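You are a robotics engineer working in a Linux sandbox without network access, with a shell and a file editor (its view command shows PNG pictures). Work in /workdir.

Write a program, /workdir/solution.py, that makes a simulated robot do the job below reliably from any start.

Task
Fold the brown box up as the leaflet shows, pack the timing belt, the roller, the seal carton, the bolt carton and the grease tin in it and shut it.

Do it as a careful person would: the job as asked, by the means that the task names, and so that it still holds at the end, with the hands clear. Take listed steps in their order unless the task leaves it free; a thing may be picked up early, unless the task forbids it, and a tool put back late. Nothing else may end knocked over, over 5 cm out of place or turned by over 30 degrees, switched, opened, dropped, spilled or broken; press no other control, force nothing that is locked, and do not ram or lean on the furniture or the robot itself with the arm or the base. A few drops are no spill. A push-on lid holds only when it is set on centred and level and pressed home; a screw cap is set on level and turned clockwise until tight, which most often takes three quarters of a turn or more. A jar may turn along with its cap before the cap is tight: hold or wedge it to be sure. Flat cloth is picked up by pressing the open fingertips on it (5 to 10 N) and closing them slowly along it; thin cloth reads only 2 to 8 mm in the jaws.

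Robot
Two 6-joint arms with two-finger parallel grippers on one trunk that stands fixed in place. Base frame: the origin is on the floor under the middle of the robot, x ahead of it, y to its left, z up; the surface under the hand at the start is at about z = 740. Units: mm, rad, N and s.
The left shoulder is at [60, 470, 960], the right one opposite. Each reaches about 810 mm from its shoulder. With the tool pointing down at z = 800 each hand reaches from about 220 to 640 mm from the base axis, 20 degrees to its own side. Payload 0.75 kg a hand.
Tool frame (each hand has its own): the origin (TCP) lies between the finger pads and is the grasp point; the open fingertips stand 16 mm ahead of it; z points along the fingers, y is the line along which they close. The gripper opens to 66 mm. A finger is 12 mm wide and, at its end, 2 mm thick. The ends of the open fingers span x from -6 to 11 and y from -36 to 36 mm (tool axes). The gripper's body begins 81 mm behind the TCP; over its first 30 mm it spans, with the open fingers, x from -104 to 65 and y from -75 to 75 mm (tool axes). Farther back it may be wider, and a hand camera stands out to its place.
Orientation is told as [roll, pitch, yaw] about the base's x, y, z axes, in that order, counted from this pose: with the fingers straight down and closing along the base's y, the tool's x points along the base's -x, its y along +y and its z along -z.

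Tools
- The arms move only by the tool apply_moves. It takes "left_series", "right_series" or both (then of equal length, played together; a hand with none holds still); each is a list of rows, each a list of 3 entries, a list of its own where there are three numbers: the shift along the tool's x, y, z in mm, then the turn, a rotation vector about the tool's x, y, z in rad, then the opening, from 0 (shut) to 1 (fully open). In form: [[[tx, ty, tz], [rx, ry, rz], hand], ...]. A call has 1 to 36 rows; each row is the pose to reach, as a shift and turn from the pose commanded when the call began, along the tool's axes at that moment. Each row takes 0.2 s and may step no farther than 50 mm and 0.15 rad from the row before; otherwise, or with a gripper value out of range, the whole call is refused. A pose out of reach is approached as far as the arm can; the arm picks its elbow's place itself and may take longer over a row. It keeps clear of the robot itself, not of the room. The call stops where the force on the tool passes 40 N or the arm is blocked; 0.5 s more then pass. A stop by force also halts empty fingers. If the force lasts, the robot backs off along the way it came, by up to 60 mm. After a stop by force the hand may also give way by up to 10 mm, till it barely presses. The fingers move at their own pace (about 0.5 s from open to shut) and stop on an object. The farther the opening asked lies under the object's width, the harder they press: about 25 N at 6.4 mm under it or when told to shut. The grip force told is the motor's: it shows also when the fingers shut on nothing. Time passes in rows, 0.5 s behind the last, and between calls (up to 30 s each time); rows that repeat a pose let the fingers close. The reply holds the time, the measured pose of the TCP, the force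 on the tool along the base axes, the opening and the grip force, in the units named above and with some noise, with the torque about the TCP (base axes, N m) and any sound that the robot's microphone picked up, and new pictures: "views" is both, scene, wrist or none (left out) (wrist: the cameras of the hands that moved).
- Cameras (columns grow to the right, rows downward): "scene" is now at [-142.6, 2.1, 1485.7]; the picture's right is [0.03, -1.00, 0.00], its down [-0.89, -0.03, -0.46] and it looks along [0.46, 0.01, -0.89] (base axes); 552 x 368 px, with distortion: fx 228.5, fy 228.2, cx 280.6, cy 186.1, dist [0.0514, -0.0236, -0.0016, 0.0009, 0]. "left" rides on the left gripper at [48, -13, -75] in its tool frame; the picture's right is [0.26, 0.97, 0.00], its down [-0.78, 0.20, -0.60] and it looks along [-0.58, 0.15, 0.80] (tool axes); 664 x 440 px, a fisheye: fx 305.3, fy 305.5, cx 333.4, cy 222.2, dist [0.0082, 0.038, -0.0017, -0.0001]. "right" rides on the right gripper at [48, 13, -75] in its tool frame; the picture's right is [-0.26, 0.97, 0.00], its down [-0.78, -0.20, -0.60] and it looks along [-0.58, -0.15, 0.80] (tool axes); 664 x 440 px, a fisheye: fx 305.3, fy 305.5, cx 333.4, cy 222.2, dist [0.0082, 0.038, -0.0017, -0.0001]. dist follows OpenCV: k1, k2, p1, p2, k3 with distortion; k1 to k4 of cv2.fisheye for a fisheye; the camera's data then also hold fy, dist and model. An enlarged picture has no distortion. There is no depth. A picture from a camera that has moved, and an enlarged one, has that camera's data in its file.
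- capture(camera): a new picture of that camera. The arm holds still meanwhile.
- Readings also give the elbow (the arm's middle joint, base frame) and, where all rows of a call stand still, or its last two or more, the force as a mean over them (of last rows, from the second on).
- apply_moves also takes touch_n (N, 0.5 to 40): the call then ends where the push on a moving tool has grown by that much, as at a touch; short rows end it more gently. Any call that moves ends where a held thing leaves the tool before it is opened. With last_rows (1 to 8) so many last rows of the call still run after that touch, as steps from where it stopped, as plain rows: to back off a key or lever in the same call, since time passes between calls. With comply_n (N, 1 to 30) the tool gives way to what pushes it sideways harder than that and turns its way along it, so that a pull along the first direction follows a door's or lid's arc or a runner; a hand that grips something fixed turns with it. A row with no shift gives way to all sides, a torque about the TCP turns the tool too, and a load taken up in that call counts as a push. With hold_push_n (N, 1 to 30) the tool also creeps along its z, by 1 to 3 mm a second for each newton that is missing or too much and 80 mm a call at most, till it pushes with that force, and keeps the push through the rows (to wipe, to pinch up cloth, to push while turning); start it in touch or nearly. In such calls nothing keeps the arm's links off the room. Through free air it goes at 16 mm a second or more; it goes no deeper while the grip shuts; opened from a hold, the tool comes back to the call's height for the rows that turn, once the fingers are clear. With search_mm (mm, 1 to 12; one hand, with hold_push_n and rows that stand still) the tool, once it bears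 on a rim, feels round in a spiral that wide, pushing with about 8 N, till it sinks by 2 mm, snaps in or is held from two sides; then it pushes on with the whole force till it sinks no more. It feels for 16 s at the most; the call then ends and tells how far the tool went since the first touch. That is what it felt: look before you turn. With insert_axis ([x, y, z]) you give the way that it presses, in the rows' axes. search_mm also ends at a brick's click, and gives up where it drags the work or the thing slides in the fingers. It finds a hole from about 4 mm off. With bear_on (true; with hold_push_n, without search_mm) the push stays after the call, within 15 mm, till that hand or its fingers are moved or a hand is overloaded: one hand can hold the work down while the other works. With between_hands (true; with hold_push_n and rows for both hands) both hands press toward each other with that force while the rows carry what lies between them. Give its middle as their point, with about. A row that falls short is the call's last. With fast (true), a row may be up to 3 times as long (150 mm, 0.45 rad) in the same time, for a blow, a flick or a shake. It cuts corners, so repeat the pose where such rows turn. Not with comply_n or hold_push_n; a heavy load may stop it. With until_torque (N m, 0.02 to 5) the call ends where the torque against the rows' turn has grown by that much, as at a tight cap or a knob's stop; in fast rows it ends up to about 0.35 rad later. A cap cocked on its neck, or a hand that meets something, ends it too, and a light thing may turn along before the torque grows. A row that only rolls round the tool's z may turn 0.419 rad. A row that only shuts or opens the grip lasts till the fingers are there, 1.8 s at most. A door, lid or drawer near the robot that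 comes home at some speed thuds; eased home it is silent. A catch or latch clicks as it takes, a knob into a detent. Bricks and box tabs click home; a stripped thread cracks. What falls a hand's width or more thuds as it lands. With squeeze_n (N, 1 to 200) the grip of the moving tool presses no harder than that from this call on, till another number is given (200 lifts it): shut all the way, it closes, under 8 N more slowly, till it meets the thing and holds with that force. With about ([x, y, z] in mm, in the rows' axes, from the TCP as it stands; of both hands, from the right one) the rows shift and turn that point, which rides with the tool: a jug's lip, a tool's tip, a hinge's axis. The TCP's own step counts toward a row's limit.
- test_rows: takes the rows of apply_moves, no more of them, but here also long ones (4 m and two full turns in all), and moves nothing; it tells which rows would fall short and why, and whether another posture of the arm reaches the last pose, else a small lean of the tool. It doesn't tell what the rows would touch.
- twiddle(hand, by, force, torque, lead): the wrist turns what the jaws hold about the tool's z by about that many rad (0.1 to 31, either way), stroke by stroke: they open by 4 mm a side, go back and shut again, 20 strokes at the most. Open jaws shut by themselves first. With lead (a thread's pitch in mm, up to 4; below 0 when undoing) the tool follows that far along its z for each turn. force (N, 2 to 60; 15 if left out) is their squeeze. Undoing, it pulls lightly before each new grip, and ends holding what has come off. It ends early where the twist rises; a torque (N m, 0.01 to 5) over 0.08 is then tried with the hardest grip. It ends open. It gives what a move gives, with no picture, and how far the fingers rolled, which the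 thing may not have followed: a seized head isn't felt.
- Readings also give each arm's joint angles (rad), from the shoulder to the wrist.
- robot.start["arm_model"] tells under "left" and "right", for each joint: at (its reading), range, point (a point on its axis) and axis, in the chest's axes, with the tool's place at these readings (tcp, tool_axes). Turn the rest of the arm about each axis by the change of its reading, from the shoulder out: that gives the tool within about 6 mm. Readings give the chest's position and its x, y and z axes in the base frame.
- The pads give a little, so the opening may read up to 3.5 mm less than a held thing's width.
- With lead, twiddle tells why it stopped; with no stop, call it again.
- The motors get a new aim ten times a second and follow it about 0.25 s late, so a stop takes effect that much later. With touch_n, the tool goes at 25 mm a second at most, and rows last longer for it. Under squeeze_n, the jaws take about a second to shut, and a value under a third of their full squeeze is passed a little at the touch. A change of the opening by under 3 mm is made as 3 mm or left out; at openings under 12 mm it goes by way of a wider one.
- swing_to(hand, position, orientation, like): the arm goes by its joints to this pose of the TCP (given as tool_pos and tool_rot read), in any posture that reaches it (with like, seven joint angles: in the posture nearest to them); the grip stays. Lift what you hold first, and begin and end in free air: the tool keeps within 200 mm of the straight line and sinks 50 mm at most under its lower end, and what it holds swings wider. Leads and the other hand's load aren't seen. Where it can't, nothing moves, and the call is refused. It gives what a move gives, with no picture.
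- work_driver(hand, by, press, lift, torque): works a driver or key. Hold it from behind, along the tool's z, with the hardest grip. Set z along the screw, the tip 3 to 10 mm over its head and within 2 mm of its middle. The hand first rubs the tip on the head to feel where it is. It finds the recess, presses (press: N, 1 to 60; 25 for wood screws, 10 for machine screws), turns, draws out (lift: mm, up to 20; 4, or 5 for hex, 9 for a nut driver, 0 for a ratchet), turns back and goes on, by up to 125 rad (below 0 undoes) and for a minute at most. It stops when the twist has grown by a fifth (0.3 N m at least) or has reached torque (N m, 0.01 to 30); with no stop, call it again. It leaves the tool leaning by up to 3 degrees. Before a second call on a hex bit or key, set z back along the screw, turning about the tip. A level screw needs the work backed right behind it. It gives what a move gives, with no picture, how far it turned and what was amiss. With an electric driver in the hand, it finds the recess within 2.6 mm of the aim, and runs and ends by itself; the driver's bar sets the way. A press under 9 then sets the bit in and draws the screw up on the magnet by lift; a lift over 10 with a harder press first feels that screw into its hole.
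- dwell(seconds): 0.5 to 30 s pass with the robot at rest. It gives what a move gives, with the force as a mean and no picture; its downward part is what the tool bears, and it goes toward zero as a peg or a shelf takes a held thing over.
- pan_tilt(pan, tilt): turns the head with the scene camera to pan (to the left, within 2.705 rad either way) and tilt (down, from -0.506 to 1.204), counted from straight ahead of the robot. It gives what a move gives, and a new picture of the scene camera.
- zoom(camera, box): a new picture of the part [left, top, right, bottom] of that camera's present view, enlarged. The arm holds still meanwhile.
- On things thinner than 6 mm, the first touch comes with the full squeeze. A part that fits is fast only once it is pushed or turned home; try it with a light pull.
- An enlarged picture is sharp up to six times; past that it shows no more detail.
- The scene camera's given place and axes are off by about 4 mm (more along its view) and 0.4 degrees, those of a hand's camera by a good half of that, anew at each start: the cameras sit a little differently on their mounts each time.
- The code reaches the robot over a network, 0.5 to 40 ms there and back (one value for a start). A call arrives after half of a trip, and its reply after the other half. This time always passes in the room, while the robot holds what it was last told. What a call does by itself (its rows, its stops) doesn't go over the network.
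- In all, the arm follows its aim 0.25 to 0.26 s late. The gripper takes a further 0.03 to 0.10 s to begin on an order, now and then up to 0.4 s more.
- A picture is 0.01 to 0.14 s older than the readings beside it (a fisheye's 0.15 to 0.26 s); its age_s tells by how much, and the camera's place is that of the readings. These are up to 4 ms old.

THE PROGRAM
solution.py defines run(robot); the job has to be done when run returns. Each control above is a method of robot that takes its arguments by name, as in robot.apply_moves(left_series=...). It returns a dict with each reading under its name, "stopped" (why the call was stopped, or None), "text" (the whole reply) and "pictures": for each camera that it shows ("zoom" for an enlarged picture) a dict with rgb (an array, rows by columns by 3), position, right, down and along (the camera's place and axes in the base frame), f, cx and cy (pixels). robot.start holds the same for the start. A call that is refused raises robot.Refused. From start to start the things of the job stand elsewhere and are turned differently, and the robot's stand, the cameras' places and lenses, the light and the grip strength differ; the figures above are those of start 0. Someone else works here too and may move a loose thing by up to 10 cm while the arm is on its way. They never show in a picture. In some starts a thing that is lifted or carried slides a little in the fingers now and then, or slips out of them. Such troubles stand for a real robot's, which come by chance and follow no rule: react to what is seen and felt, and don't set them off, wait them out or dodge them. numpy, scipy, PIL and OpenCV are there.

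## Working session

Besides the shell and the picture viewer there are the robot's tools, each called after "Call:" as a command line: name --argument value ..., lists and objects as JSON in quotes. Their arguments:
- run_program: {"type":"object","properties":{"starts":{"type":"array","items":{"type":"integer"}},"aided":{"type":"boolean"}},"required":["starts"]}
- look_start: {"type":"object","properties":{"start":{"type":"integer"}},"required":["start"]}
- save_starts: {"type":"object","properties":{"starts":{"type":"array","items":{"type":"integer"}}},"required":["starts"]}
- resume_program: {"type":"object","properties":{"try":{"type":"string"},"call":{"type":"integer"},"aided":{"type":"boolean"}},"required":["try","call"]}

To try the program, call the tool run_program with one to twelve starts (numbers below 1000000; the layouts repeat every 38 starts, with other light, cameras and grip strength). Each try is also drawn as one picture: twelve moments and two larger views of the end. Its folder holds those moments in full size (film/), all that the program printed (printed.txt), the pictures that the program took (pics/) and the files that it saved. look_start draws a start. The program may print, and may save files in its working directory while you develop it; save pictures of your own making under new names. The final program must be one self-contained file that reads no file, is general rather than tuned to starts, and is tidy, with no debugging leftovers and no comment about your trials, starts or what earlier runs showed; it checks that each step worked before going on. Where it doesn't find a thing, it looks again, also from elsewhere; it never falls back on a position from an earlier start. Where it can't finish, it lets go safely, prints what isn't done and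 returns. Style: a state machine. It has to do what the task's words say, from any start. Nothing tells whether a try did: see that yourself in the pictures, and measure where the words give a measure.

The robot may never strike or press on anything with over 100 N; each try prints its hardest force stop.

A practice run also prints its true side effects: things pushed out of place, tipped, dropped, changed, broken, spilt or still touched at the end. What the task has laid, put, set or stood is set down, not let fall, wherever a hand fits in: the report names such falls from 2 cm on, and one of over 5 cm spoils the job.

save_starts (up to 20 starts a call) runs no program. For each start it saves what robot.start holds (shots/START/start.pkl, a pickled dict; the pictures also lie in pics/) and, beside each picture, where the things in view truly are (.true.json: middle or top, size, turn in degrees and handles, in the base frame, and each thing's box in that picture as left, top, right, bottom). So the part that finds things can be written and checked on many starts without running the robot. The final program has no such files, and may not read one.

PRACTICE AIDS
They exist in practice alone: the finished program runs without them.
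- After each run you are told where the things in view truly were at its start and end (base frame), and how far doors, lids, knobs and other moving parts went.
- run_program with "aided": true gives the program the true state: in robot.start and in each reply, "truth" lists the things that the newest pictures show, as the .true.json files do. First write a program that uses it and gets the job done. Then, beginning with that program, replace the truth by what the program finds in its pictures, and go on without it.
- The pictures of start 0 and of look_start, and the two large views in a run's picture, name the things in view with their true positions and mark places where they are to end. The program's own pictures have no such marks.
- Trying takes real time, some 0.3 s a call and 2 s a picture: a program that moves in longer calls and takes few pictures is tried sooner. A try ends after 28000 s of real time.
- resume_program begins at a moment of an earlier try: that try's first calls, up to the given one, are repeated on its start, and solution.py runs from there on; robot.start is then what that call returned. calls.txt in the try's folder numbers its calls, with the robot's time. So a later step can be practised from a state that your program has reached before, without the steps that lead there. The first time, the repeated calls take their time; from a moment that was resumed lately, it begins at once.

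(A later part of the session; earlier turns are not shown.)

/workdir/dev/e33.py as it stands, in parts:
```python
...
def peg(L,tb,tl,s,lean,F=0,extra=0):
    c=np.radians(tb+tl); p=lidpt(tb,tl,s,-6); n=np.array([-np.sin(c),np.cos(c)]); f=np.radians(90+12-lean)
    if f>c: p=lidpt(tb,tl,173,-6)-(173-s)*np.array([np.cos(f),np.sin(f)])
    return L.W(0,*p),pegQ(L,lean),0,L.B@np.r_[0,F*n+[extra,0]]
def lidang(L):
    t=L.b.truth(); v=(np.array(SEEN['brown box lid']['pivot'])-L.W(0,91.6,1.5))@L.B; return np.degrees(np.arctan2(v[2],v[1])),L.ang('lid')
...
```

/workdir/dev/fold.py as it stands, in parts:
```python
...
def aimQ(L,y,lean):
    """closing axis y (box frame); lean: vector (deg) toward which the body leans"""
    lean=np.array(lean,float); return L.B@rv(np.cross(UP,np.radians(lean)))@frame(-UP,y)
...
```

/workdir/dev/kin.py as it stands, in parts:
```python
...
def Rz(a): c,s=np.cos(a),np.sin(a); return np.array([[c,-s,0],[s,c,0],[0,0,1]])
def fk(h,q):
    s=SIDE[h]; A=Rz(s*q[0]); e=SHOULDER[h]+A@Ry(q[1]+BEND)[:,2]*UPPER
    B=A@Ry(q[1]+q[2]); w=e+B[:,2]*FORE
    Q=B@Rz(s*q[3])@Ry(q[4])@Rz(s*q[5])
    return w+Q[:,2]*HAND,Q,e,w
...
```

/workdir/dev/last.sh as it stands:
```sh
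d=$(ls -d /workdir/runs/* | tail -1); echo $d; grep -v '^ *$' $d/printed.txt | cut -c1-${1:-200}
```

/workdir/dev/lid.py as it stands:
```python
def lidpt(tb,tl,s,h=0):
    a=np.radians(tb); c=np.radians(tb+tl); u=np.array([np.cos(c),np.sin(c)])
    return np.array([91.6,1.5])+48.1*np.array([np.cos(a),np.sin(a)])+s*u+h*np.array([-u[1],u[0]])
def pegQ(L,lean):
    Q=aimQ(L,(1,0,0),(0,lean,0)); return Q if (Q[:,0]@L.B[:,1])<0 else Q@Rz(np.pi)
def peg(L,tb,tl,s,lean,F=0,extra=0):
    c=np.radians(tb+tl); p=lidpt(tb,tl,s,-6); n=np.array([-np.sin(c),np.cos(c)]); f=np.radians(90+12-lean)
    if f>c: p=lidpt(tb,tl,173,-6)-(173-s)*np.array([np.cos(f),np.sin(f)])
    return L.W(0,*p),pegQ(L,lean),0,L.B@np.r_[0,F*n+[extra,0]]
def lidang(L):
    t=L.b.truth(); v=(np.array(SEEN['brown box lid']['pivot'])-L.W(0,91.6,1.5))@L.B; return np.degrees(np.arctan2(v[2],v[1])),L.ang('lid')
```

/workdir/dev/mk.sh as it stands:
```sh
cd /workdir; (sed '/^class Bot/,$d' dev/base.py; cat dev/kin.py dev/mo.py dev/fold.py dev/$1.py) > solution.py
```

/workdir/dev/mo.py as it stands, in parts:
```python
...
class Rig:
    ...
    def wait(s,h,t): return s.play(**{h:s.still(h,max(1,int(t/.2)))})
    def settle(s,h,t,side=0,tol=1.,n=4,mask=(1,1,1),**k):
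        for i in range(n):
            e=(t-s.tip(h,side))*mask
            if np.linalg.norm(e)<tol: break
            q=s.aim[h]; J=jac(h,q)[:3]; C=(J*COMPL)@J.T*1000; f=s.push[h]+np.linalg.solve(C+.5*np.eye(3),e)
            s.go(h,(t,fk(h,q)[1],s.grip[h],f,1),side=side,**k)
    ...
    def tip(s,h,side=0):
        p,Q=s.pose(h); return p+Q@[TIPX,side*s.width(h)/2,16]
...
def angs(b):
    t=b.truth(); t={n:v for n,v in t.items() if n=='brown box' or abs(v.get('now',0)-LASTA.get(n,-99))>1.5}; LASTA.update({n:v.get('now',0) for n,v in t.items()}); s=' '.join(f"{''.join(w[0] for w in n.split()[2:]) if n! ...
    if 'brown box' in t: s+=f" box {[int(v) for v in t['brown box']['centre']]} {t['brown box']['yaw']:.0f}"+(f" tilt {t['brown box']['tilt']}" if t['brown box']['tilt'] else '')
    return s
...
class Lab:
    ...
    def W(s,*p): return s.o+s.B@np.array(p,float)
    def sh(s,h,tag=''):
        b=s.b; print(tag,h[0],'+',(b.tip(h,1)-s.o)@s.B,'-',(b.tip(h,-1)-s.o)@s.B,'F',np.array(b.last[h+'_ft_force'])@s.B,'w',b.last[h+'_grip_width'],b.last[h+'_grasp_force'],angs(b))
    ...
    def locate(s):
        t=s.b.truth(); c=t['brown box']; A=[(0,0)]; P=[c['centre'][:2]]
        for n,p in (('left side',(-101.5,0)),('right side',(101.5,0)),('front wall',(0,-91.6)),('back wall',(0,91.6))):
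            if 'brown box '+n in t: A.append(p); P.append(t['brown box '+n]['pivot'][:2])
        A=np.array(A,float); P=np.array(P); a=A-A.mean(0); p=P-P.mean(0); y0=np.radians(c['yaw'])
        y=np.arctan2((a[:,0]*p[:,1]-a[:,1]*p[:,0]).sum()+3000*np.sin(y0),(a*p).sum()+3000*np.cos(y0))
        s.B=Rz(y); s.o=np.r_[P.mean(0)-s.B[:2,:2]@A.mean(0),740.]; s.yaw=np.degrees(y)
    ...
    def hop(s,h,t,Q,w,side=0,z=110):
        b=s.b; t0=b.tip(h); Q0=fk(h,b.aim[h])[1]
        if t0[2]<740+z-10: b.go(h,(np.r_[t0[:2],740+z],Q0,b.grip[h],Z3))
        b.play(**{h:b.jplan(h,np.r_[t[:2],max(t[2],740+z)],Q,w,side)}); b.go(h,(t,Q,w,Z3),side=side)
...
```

Call:
resume_program --try "059_start3" --call 397 --aided true

```text
start 3: the program crashed; ended at 734 s after 5 calls; force stops 1, the hardest at 52 N; side effects: kit box lid is still touched; kit box roll is still touched; picture: runs/060_start3/film.png
truly, at the start (base frame, mm): brown box middle [471.0, -46.0, 741.0], turned -5.0 degrees; timing belt middle [647.0, -276.0, 753.0], turned -160.0 degrees; brown box inside top [471.0, -44.0, 743.0], turned -5.0 degrees; roller middle [495.0, -353.0, 753.0], turned -121.0 degrees; seal carton middle [696.0, 361.0, 751.0], turned 65.0 degrees; bolt carton middle [570.0, 406.0, 752.0], turned -100.0 degrees; grease tin middle [358.0, 323.0, 752.0], turned 149.0 degrees; brown box left front ear middle [336.0, -152.0, 741.0], turned to -0.0 degrees (shut 90.0, open 0.0); brown box left side middle [346.0, -35.0, 741.0], turned to 0.0 degrees (shut 90.0, open 0.0); brown box left back ear middle [355.0, 80.0, 741.0], turned to 0.0 degrees (shut 90.0, open 0.0); brown box left lid wing middle [375.0, 193.0, 741.0], turned to 0.0 degrees (shut 90.0, open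 0.0); brown box front wall middle [461.0, -161.0, 741.0], turned to -0.0 degrees (shut 90.0, open 0.0); brown box wall top middle [459.0, -188.0, 741.0], turned to -0.0 degrees (shut 90.0, open 0.0); brown box inner wall middle [456.0, -215.0, 741.0], turned to 0.0 degrees (shut 90.0, open 0.0); brown box back wall middle [480.0, 70.0, 741.0], turned to -0.0 degrees (shut 90.0, open 0.0); brown box lid middle [490.0, 180.0, 741.0], turned to 0.0 degrees (shut 90.0, open 0.0)
truly, at the end (base frame, mm): brown box middle [421.0, -204.0, 742.0], turned -1.0 degrees; timing belt middle [647.0, -276.0, 753.0], turned -160.0 degrees; brown box inside top [421.0, -203.0, 743.0], turned -1.0 degrees; roller middle [495.0, -353.0, 753.0], turned -121.0 degrees; seal carton middle [696.0, 361.0, 751.0], turned 65.0 degrees; bolt carton middle [570.0, 406.0, 752.0], turned -100.0 degrees; grease tin middle [358.0, 323.0, 752.0], turned 149.0 degrees; brown box wall top middle [420.0, -293.0, 789.0], turned to 92.4 degrees (shut 90.0, open 0.0); brown box front wall middle [420.0, -296.0, 766.0], turned to 89.4 degrees (shut 90.0, open 0.0); brown box inner wall middle [420.0, -289.0, 766.0], turned to 86.8 degrees (shut 90.0, open 0.0); brown box lid middle [423.0, -70.0, 868.0], turned to 17.6 degrees (shut 90.0, open 0.0); brown box left lid wing middle [325.0, -86.0, 875.0], turned to 88.9 degrees (shut 90.0, open 0.0); brown box back wall middle [422.0, -101.0, 763.0], turned to 59.8 degrees (shut 90.0, open 0.0); brown box left back ear middle [347.0, -114.0, 766.0], turned to 87.5 degrees (shut 90.0, open 0.0); brown box lid flap middle [423.0, -71.0, 956.0], turned to 91.6 degrees (shut 90.0, open 0.0); brown box right lid wing middle [520.0, -89.0, 875.0], turned to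 88.3 degrees (shut 90.0, open 0.0)
truly, parts that move: brown box left front ear turns from 90 (shut) to 0 (open) degrees: -0 at the start, -0 to -0 on the way, -0 at the end; brown box left side turns from 90 (shut) to 0 (open) degrees: 0 at the start, 0 to 89.1 on the way, 89.1 at the end; brown box left back ear turns from 90 (shut) to 0 (open) degrees: 0 at the start, 0 to 90.1 on the way, 87.5 at the end; brown box left lid wing turns from 90 (shut) to 0 (open) degrees: 0 at the start, 0 to 88.9 on the way, 88.9 at the end; brown box front wall turns from 90 (shut) to 0 (open) degrees: -0 at the start, -0 to 90.5 on the way, 89.4 at the end; brown box wall top turns from 90 (shut) to 0 (open) degrees: -0 at the start, -0 to 92.4 on the way, 92.4 at the end; brown box inner wall turns from 90 (shut) to 0 (open) degrees: 0 at the start, 0 to 92.4 on the way, 86.8 at the end; brown box back wall turns from 90 (shut) to 0 (open) degrees: -0 at the start, -0 to 90.6 on the way, 59.8 at the end
restored 0.0 /workdir/runs/059_start3/st.pkl
(90, 39, 50, 40, 3) [92. 34.] [-2.7  7.   2. ] bw=91 fw=90 iw=92 lbe=90 llw=89 l=34 rbe=90 rlw=88 wt=88 box [407, -130, 743] 1 tilt 1
 r + [   1.5 -123.6   71. ] - [   1.5 -145.6   71. ] F [ 3.7  1.3 -1.2] w 22.0 0.2 bw=73 lbe=88 l=20 rbe=88 wt=87 box [411, -188, 754] 1 tilt 8
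   NOTE stopped in row 3 (right hand): the force on the tool passed its limit at 52 N (the readings are from after the stop); the commanded pose is now the measured one
Traceback (most recent call last):
  File "solution.py", line 330, in run
    Q=aimQ(L,(1,0,0),(0,-40,0)); L.park('right',W(0,-190,80),R0); L.hop('right',W(0,-100,15),Q,66,z=80); L.sh('right'); L.locate()
                                                                  ~~~~~^^^^^^^^^^^^^^^^^^^^^^^^^^^^^^^^
  File "solution.py", line 184, in hop
    b.play(**{h:b.jplan(h,np.r_[t[:2],max(t[2],740+z)],Q,w,side)}); b.go(h,(t,Q,w,Z3),side=side)
                                                                    ~~~~^^^^^^^^^^^^^^^^^^^^^^^^
  File "solution.py", line 147, in go
    def go(s,h,*way,kw={},**k): return s.play(kw,**{h:s.plan(h,way,**k)})
                                       ~~~~~~^^^^^^^^^^^^^^^^^^^^^^^^^^^^
  File "solution.py", line 144, in play
    s.keep(); assert not STRICT or 'held thing' in s.last['text'],angs(s); return False
                     ^^^^^^^^^^^^^^^^^^^^^^^^^^^^^^^^^^^^^^^^^^^^
AssertionError: bw=60 iw=87 l=18 flap=92 wt=92 box [421, -204, 742] -1
```

```bash
cd /workdir; sh dev/last.sh 200
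```

```text
/workdir/runs/060_start3
restored 0.0 /workdir/runs/059_start3/st.pkl
(90, 39, 50, 40, 3) [92. 34.] [-2.7  7.   2. ] bw=91 fw=90 iw=92 lbe=90 llw=89 l=34 rbe=90 rlw=88 wt=88 box [407, -130, 743] 1 tilt 1
 r + [   1.5 -123.6   71. ] - [   1.5 -145.6   71. ] F [ 3.7  1.3 -1.2] w 22.0 0.2 bw=73 lbe=88 l=20 rbe=88 wt=87 box [411, -188, 754] 1 tilt 8
   NOTE stopped in row 3 (right hand): the force on the tool passed its limit at 52 N (the readings are from after the stop); the commanded pose is now the measured one
Traceback (most recent call last):
  File "solution.py", line 330, in run
    Q=aimQ(L,(1,0,0),(0,-40,0)); L.park('right',W(0,-190,80),R0); L.hop('right',W(0,-100,15),Q,66,z=80); L.sh('right'); L.locate()
                                                                  ~~~~~^^^^^^^^^^^^^^^^^^^^^^^^^^^^^^^^
  File "solution.py", line 184, in hop
    b.play(**{h:b.jplan(h,np.r_[t[:2],max(t[2],740+z)],Q,w,side)}); b.go(h,(t,Q,w,Z3),side=side)
                                                                    ~~~~^^^^^^^^^^^^^^^^^^^^^^^^
  File "solution.py", line 147, in go
    def go(s,h,*way,kw={},**k): return s.play(kw,**{h:s.plan(h,way,**k)})
                                       ~~~~~~^^^^^^^^^^^^^^^^^^^^^^^^^^^^
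  File "solution.py", line 144, in play
    s.keep(); assert not STRICT or 'held thing' in s.last['text'],angs(s); return False
                     ^^^^^^^^^^^^^^^^^^^^^^^^^^^^^^^^^^^^^^^^^^^^
AssertionError: bw=60 iw=87 l=18 flap=92 wt=92 box [421, -204, 742] -1
```

```bash
cd /workdir; cat dev/lid.py > dev/e33.py; cat >> dev/e33.py <<'E'
def run(robot):
    L=Lab(robot); b=L.b; W=L.W; L.locate(); h='left'
    Q=fk('right',b.aim['right'])[1]; b.go('right',(W(0,-88,22),Q,26,Z3,2)); L.locate()
    Q=aimQ(L,(1,0,0),(0,-35,0)); Q=Q if Q[2,0]<0 else Q@Rz(np.pi); t=W(101.5,-42,27)
    L.hop('right',t,Q,30,z=90); b.settle('right',t); b.go('right',(t,Q,0,b.push['right'],2),(t,Q,0,b.push['right']-10*UP,3)); L.locate(); L.sh('right')
    tb,tl=lidang(L); print(tb,tl); t,Q,w,F=peg(L,tb,tl,152,50)
    L.hop(h,t+L.B@[0,40,0],Q,0,z=150)
    def go(*S): b.go(h,*[peg(L,*e) for e in S],step=15); print(S[-1],np.round(lidang(L)),np.array(b.last[h+'_ft_force']),angs(b))
    go((tb,tl,152,50),(28,10,150,50,1),(47,13,150,50,1),(62,14,150,50,1))
    for T in (.4,3,10,30):
        go((76,14,140,50,1),(90,16,130,45,1))
        for i in range(int(T/7)+1): b.wait(h,T/(int(T/7)+1))
        go((70,10,140,50),(40,4,150,50)); b.wait(h,3); print('T',T,lidang(L))
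    print('clock',b.last['clock'])
    print(' '*2000)
E
sh dev/mk.sh e33
```

```text
(no output)
```

Call:
resume_program --try "058_start3" --call 391 --aided true

```text
start 3: the program ran to its end; ended at 819 s after 32 calls; force stops 0; side effects: kit box right side is still touched; picture: runs/061_start3/film.png
truly, at the start (base frame, mm): brown box middle [471.0, -46.0, 741.0], turned -5.0 degrees; timing belt middle [647.0, -276.0, 753.0], turned -160.0 degrees; brown box inside top [471.0, -44.0, 743.0], turned -5.0 degrees; roller middle [495.0, -353.0, 753.0], turned -121.0 degrees; seal carton middle [696.0, 361.0, 751.0], turned 65.0 degrees; bolt carton middle [570.0, 406.0, 752.0], turned -100.0 degrees; grease tin middle [358.0, 323.0, 752.0], turned 149.0 degrees; brown box left front ear middle [336.0, -152.0, 741.0], turned to -0.0 degrees (shut 90.0, open 0.0); brown box left side middle [346.0, -35.0, 741.0], turned to 0.0 degrees (shut 90.0, open 0.0); brown box left back ear middle [355.0, 80.0, 741.0], turned to 0.0 degrees (shut 90.0, open 0.0); brown box left lid wing middle [375.0, 193.0, 741.0], turned to 0.0 degrees (shut 90.0, open 0.0); brown box front wall middle [461.0, -161.0, 741.0], turned to -0.0 degrees (shut 90.0, open 0.0); brown box wall top middle [459.0, -188.0, 741.0], turned to -0.0 degrees (shut 90.0, open 0.0); brown box inner wall middle [456.0, -215.0, 741.0], turned to 0.0 degrees (shut 90.0, open 0.0); brown box back wall middle [480.0, 70.0, 741.0], turned to -0.0 degrees (shut 90.0, open 0.0); brown box lid middle [490.0, 180.0, 741.0], turned to 0.0 degrees (shut 90.0, open 0.0)
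truly, at the end (base frame, mm): brown box middle [405.0, -130.0, 741.0], turned 1.0 degrees; timing belt middle [647.0, -276.0, 753.0], turned -160.0 degrees; brown box inside top [405.0, -129.0, 743.0], turned 1.0 degrees; roller middle [495.0, -353.0, 753.0], turned -121.0 degrees; seal carton middle [696.0, 361.0, 751.0], turned 65.0 degrees; bolt carton middle [570.0, 406.0, 752.0], turned -100.0 degrees; grease tin middle [358.0, 323.0, 752.0], turned 149.0 degrees; brown box lid flap middle [403.0, 104.0, 910.0], turned to 91.5 degrees (shut 90.0, open 0.0); brown box right side middle [507.0, -129.0, 766.0], turned to 89.5 degrees (shut 90.0, open 0.0); brown box lid middle [403.0, 58.0, 835.0], turned to 3.7 degrees (shut 90.0, open 0.0); brown box inner wall middle [406.0, -215.0, 766.0], turned to 92.7 degrees (shut 90.0, open 0.0); brown box wall top middle [406.0, -219.0, 790.0], turned to 86.5 degrees (shut 90.0, open 0.0); brown box front wall middle [406.0, -222.0, 766.0], turned to 89.4 degrees (shut 90.0, open 0.0); brown box right lid wing middle [501.0, 48.0, 851.0], turned to 88.2 degrees (shut 90.0, open 0.0); brown box left lid wing middle [306.0, 46.0, 851.0], turned to 88.8 degrees (shut 90.0, open 0.0); brown box back wall middle [404.0, -21.0, 758.0], turned to 41.7 degrees (shut 90.0, open 0.0)
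truly, parts that move: brown box left front ear turns from 90 (shut) to 0 (open) degrees: -0 at the start, -0 to -0 on the way, -0 at the end; brown box left side turns from 90 (shut) to 0 (open) degrees: 0 at the start, 0 to 89.1 on the way, 89.1 at the end; brown box left back ear turns from 90 (shut) to 0 (open) degrees: 0 at the start, 0 to 83.9 on the way, 83.9 at the end; brown box left lid wing turns from 90 (shut) to 0 (open) degrees: 0 at the start, 0 to 88.9 on the way, 88.8 at the end; brown box front wall turns from 90 (shut) to 0 (open) degrees: -0 at the start, -0 to 89.5 on the way, 89.4 at the end; brown box wall top turns from 90 (shut) to 0 (open) degrees: -0 at the start, -0 to 88.3 on the way, 86.5 at the end; brown box inner wall turns from 90 (shut) to 0 (open) degrees: 0 at the start, 0 to 92.7 on the way, 92.7 at the end; brown box back wall turns from 90 (shut) to 0 (open) degrees: -0 at the start, -0 to 41.7 on the way, 41.7 at the end
 -2.1] l=4 rbe=85 box [405, -130, 741] 0
T 3 (np.float64(39.53865862944794), 3.7)
(90, 16, 130, 45, 1) [91. 14.] [-2.9  4.6  0. ] l=14 rbe=90 box [405, -130, 741] 0
(40, 4, 150, 50) [42.  4.] [ 3.  -1.5 -2.3] l=4 rbe=86 box [405, -130, 741] 0
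T 10 (np.float64(41.2264681339961), 3.7)
(90, 16, 130, 45, 1) [91. 15.] [-3.4  3.4  0. ] l=15 rbe=90 box [405, -130, 741] 0
(40, 4, 150, 50) [42.  4.] [ 3.7 -1.9 -2.2] l=4 rbe=86 box [405, -130, 741] 1
T 30 (np.float64(42.02905244425705), 3.7)
clock 819.1
```

```bash
cd /workdir; sh dev/last.sh 200; tail -n 1 runs/061*/calls.txt
```

```text
/workdir/runs/061_start3
restored 1.0 /workdir/runs/058_start3/st.pkl
 r + [102.4 -42.2  26.5] - [104.4 -42.2  26.5] F [-0.  -0.7 12.6] w 2.0 22.9 bw=12 fw=89 iw=92 llw=89 l=2 flap=92 rbe=83 rs=89 wt=87 box [405, -130, 741] 0
12.60667160970138 2.5
(62, 14, 150, 50, 1) [62. 14.] [-2.4  3.2  0.5] l=14 rbe=87 rlw=88 box [405, -130, 742] 0
(90, 16, 130, 45, 1) [91. 15.] [-3.6  4.4  0.6] rbe=90 box [405, -130, 741] 0
(40, 4, 150, 50) [40.  4.] [ 3.1 -2.1 -2.4] l=4 rbe=85 box [405, -130, 741] 0
T 0.4 (np.float64(39.53865862944794), 4.2)
(90, 16, 130, 45, 1) [91. 14.] [-2.8  5.1  0.7] l=14 rbe=90 box [405, -130, 741] 0
(40, 4, 150, 50) [40.  4.] [ 3.6 -1.6 -2.1] l=4 rbe=85 box [405, -130, 741] 0
T 3 (np.float64(39.53865862944794), 3.7)
(90, 16, 130, 45, 1) [91. 14.] [-2.9  4.6  0. ] l=14 rbe=90 box [405, -130, 741] 0
(40, 4, 150, 50) [42.  4.] [ 3.  -1.5 -2.3] l=4 rbe=86 box [405, -130, 741] 0
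T 10 (np.float64(41.2264681339961), 3.7)
(90, 16, 130, 45, 1) [91. 15.] [-3.4  3.4  0. ] l=15 rbe=90 box [405, -130, 741] 0
(40, 4, 150, 50) [42.  4.] [ 3.7 -1.9 -2.2] l=4 rbe=86 box [405, -130, 741] 1
T 30 (np.float64(42.02905244425705), 3.7)
clock 819.1
423 819.1 s apply_moves
```

```bash
cd /workdir; cat dev/lid.py > dev/e34.py; cat >> dev/e34.py <<'E'
def run(robot):
    L=Lab(robot); b=L.b; W=L.W; L.locate(); h='left'
    def go(*S): b.go(h,*[peg(L,*e) for e in S],step=15); print(S[-1],np.round(lidang(L)),np.array(b.last[h+'_ft_force']),angs(b))
    go((47,10,150,50,1),(62,14,150,50,1),(76,14,140,50,1),(90,16,130,45,1)); go((90,35,110,42,1),(90,48,100,40,1)); go((90,58,100,40,1))
    print('clock',b.last['clock'])
    Q=fk('right',b.aim['right'])[1]; t=W(101.5,-42,27); b.go('right',(t,Q,14,Z3,3),(t-Q[:,2]*70,Q,14,Z3)); L.sh('right'); L.locate()
    go((90,68,100,40,2)); go((90,76,100,40,2)); go((90,82,110,40,2)); go((90,90,120,40,3)); go((90,92,120,40,8))
    b.wait(h,2); print('clock',b.last['clock'])
    t=b.tip(h); Q=pegQ(L,40)
    for z in (10,30,60,100): b.go(h,(t+UP*z,Q,0,Z3)); b.wait(h,1); print(z,lidang(L),angs(b))
    print(' '*2000)
E
sh dev/mk.sh e34
```

```text
(no output)
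```

Call:
resume_program --try "061_start3" --call 423 --aided true

```text
start 3: the program crashed; ended at 829 s after 6 calls; force stops 0; side effects: kit box lid is still touched; kit box flap is still touched; kit box right dust is still touched; picture: runs/062_start3/film.png
truly, at the start (base frame, mm): brown box middle [471.0, -46.0, 741.0], turned -5.0 degrees; timing belt middle [647.0, -276.0, 753.0], turned -160.0 degrees; brown box inside top [471.0, -44.0, 743.0], turned -5.0 degrees; roller middle [495.0, -353.0, 753.0], turned -121.0 degrees; seal carton middle [696.0, 361.0, 751.0], turned 65.0 degrees; bolt carton middle [570.0, 406.0, 752.0], turned -100.0 degrees; grease tin middle [358.0, 323.0, 752.0], turned 149.0 degrees; brown box left front ear middle [336.0, -152.0, 741.0], turned to -0.0 degrees (shut 90.0, open 0.0); brown box left side middle [346.0, -35.0, 741.0], turned to 0.0 degrees (shut 90.0, open 0.0); brown box left back ear middle [355.0, 80.0, 741.0], turned to 0.0 degrees (shut 90.0, open 0.0); brown box left lid wing middle [375.0, 193.0, 741.0], turned to 0.0 degrees (shut 90.0, open 0.0); brown box front wall middle [461.0, -161.0, 741.0], turned to -0.0 degrees (shut 90.0, open 0.0); brown box wall top middle [459.0, -188.0, 741.0], turned to -0.0 degrees (shut 90.0, open 0.0); brown box inner wall middle [456.0, -215.0, 741.0], turned to 0.0 degrees (shut 90.0, open 0.0); brown box back wall middle [480.0, 70.0, 741.0], turned to -0.0 degrees (shut 90.0, open 0.0); brown box lid middle [490.0, 180.0, 741.0], turned to 0.0 degrees (shut 90.0, open 0.0)
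truly, at the end (base frame, mm): brown box middle [415.0, -190.0, 741.0], turned 12.0 degrees; timing belt middle [647.0, -276.0, 753.0], turned -160.0 degrees; brown box inside top [415.0, -188.0, 743.0], turned 12.0 degrees; roller middle [495.0, -353.0, 753.0], turned -121.0 degrees; seal carton middle [696.0, 361.0, 751.0], turned 65.0 degrees; bolt carton middle [570.0, 406.0, 752.0], turned -100.0 degrees; grease tin middle [358.0, 323.0, 752.0], turned 149.0 degrees; brown box lid middle [411.0, -171.0, 838.0], turned to 55.5 degrees (shut 90.0, open 0.0); brown box right lid wing middle [509.0, -163.0, 824.0], turned to 88.5 degrees (shut 90.0, open 0.0); brown box lid flap middle [426.0, -240.0, 866.0], turned to 127.7 degrees (shut 90.0, open 0.0); brown box right side middle [515.0, -168.0, 766.0], turned to 89.0 degrees (shut 90.0, open 0.0); brown box back wall middle [396.0, -101.0, 766.0], turned to 90.5 degrees (shut 90.0, open 0.0); brown box wall top middle [434.0, -277.0, 790.0], turned to 87.2 degrees (shut 90.0, open 0.0); brown box left lid wing middle [319.0, -205.0, 824.0], turned to 88.8 degrees (shut 90.0, open 0.0); brown box inner wall middle [434.0, -273.0, 766.0], turned to 91.9 degrees (shut 90.0, open 0.0); brown box front wall middle [435.0, -280.0, 766.0], turned to 89.4 degrees (shut 90.0, open 0.0)
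truly, parts that move: brown box left front ear turns from 90 (shut) to 0 (open) degrees: -0 at the start, -0 to -0 on the way, -0 at the end; brown box left side turns from 90 (shut) to 0 (open) degrees: 0 at the start, 0 to 89.1 on the way, 89.1 at the end; brown box left back ear turns from 90 (shut) to 0 (open) degrees: 0 at the start, 0 to 83.9 on the way, 83.9 at the end; brown box left lid wing turns from 90 (shut) to 0 (open) degrees: 0 at the start, 0 to 88.9 on the way, 88.8 at the end; brown box front wall turns from 90 (shut) to 0 (open) degrees: -0 at the start, -0 to 89.5 on the way, 89.4 at the end; brown box wall top turns from 90 (shut) to 0 (open) degrees: -0 at the start, -0 to 88.3 on the way, 87.2 at the end; brown box inner wall turns from 90 (shut) to 0 (open) degrees: 0 at the start, 0 to 92.7 on the way, 91.9 at the end; brown box back wall turns from 90 (shut) to 0 (open) degrees: -0 at the start, -0 to 90.6 on the way, 90.5 at the end
restored 0.0 /workdir/runs/061_start3/st.pkl
(90, 16, 130, 45, 1) [90. 14.] [-3.6  4.8  0.1] fw=89 iw=93 llw=89 l=14 flap=92 rbe=90 rlw=88 rs=90 wt=86 box [405, -130, 741] 1
(90, 48, 100, 40, 1) [113.  30.] [-3.6  7.3 12.4] bw=90 l=30 box [414, -150, 741] 2
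(90, 58, 100, 40, 1) [114.  36.] [-10.4  20.2  18.3] l=36 box [415, -151, 741] 2
clock 825.7
 r + [ 94.9 -81.3  85. ] - [109.3 -81.4  84.9] F [ 3.8  1.4 -2.6] w 14.4 0.0 l=44 box [405, -158, 741] 7
(90, 68, 100, 40, 2) [118.  55.] [-5.1  8.9  7. ] l=55 flap=126 box [413, -182, 741] 11
(90, 76, 100, 40, 2) [125.  56.] [-5.6 10.2 12.5] flap=128 box [415, -190, 741] 12
Traceback (most recent call last):
  File "solution.py", line 331, in run
    go((90,68,100,40,2)); go((90,76,100,40,2)); go((90,82,110,40,2)); go((90,90,120,40,3)); go((90,92,120,40,8))
                                                ~~^^^^^^^^^^^^^^^^^^
  File "solution.py", line 327, in go
    def go(*S): b.go(h,*[peg(L,*e) for e in S],step=15); print(S[-1],np.round(lidang(L)),np.array(b.last[h+'_ft_force']),angs(b))
                ~~~~^^^^^^^^^^^^^^^^^^^^^^^^^^^^^^^^^^^
  File "solution.py", line 147, in go
    def go(s,h,*way,kw={},**k): return s.play(kw,**{h:s.plan(h,way,**k)})
                                                      ~~~~~~^^^^^^^^^^^
  File "solution.py", line 107, in plan
    qn=best_ik(h,t+(t1-t)*u-Qk@at(wk),Qk,q); assert qn is not None,(h,t,t1)
                                                    ^^^^^^^^^^^^^^
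AssertionError: ('left', array([ 405.2, -162.1,  819.6]), array([ 406.7, -174.5,  810.9]))
```

```bash
cd /workdir; sh dev/last.sh 200
```

```text
/workdir/runs/062_start3
restored 0.0 /workdir/runs/061_start3/st.pkl
(90, 16, 130, 45, 1) [90. 14.] [-3.6  4.8  0.1] fw=89 iw=93 llw=89 l=14 flap=92 rbe=90 rlw=88 rs=90 wt=86 box [405, -130, 741] 1
(90, 48, 100, 40, 1) [113.  30.] [-3.6  7.3 12.4] bw=90 l=30 box [414, -150, 741] 2
(90, 58, 100, 40, 1) [114.  36.] [-10.4  20.2  18.3] l=36 box [415, -151, 741] 2
clock 825.7
 r + [ 94.9 -81.3  85. ] - [109.3 -81.4  84.9] F [ 3.8  1.4 -2.6] w 14.4 0.0 l=44 box [405, -158, 741] 7
(90, 68, 100, 40, 2) [118.  55.] [-5.1  8.9  7. ] l=55 flap=126 box [413, -182, 741] 11
(90, 76, 100, 40, 2) [125.  56.] [-5.6 10.2 12.5] flap=128 box [415, -190, 741] 12
Traceback (most recent call last):
  File "solution.py", line 331, in run
    go((90,68,100,40,2)); go((90,76,100,40,2)); go((90,82,110,40,2)); go((90,90,120,40,3)); go((90,92,120,40,8))
                                                ~~^^^^^^^^^^^^^^^^^^
  File "solution.py", line 327, in go
    def go(*S): b.go(h,*[peg(L,*e) for e in S],step=15); print(S[-1],np.round(lidang(L)),np.array(b.last[h+'_ft_force']),angs(b))
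                ~~~~^^^^^^^^^^^^^^^^^^^^^^^^^^^^^^^^^^^
  File "solution.py", line 147, in go
    def go(s,h,*way,kw={},**k): return s.play(kw,**{h:s.plan(h,way,**k)})
                                                      ~~~~~~^^^^^^^^^^^
  File "solution.py", line 107, in plan
    qn=best_ik(h,t+(t1-t)*u-Qk@at(wk),Qk,q); assert qn is not None,(h,t,t1)
                                                    ^^^^^^^^^^^^^^
AssertionError: ('left', array([ 405.2, -162.1,  819.6]), array([ 406.7, -174.5,  810.9]))
```

```bash
cd /workdir; ls; ls dev; ls runs | tail -5; wc -l dev/*.py | tail -60; cat dev/mk.sh dev/last.sh
```

```text
dev
pics
runs
shots
solution.py
start0
a10.py
a11.py
a12.py
a13.py
a14.py
a15.py
a5.py
a6.py
a7.py
a8.py
a9.py
base.py
cal_obs.pkl
cam.py
e1.py
e10.py
e11.py
e12.py
e13.py
e14.py
e15.py
e16.py
e17.py
e18.py
e19.py
e2.py
e20.py
e21.py
e22.py
e23.py
e24.py
e25.py
e26.py
e27.py
e28.py
e29.py
e3.py
e30.py
e31.py
e32.py
e33.py
e34.py
e4.py
e5.py
e6.py
e7.py
e8.py
e9.py
fold.py
h.py
kin.py
last.sh
lib0.py
lid.py
mk.sh
mo.py
mont.py
poses.npy
zm.py
058_start3
059_start3
060_start3
061_start3
062_start3
   44 dev/a10.py
   14 dev/a11.py
   28 dev/a12.py
   21 dev/a13.py
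   22 dev/a14.py
   11 dev/a15.py
   26 dev/a5.py
   20 dev/a6.py
   13 dev/a7.py
   67 dev/a8.py
   23 dev/a9.py
   53 dev/base.py
   19 dev/cam.py
   24 dev/e1.py
   26 dev/e10.py
   25 dev/e11.py
   21 dev/e12.py
   13 dev/e13.py
   19 dev/e14.py
   30 dev/e15.py
    7 dev/e16.py
   19 dev/e17.py
   13 dev/e18.py
   13 dev/e19.py
   20 dev/e2.py
   12 dev/e20.py
    8 dev/e21.py
   14 dev/e22.py
   11 dev/e23.py
    5 dev/e24.py
   14 dev/e25.py
   10 dev/e26.py
   18 dev/e27.py
   20 dev/e28.py
   12 dev/e29.py
   34 dev/e3.py
   14 dev/e30.py
   18 dev/e31.py
   19 dev/e32.py
   26 dev/e33.py
   22 dev/e34.py
   13 dev/e4.py
   14 dev/e5.py
   21 dev/e6.py
   33 dev/e7.py
   28 dev/e8.py
   23 dev/e9.py
  112 dev/fold.py
   29 dev/h.py
   46 dev/kin.py
   91 dev/lib0.py
   11 dev/lid.py
  144 dev/mo.py
   13 dev/mont.py
    6 dev/zm.py
 1432 total
cd /workdir; (sed '/^class Bot/,$d' dev/base.py; cat dev/kin.py dev/mo.py dev/fold.py dev/$1.py) > solution.py
d=$(ls -d /workdir/runs/* | tail -1); echo $d; grep -v '^ *$' $d/printed.txt | cut -c1-${1:-200}
```

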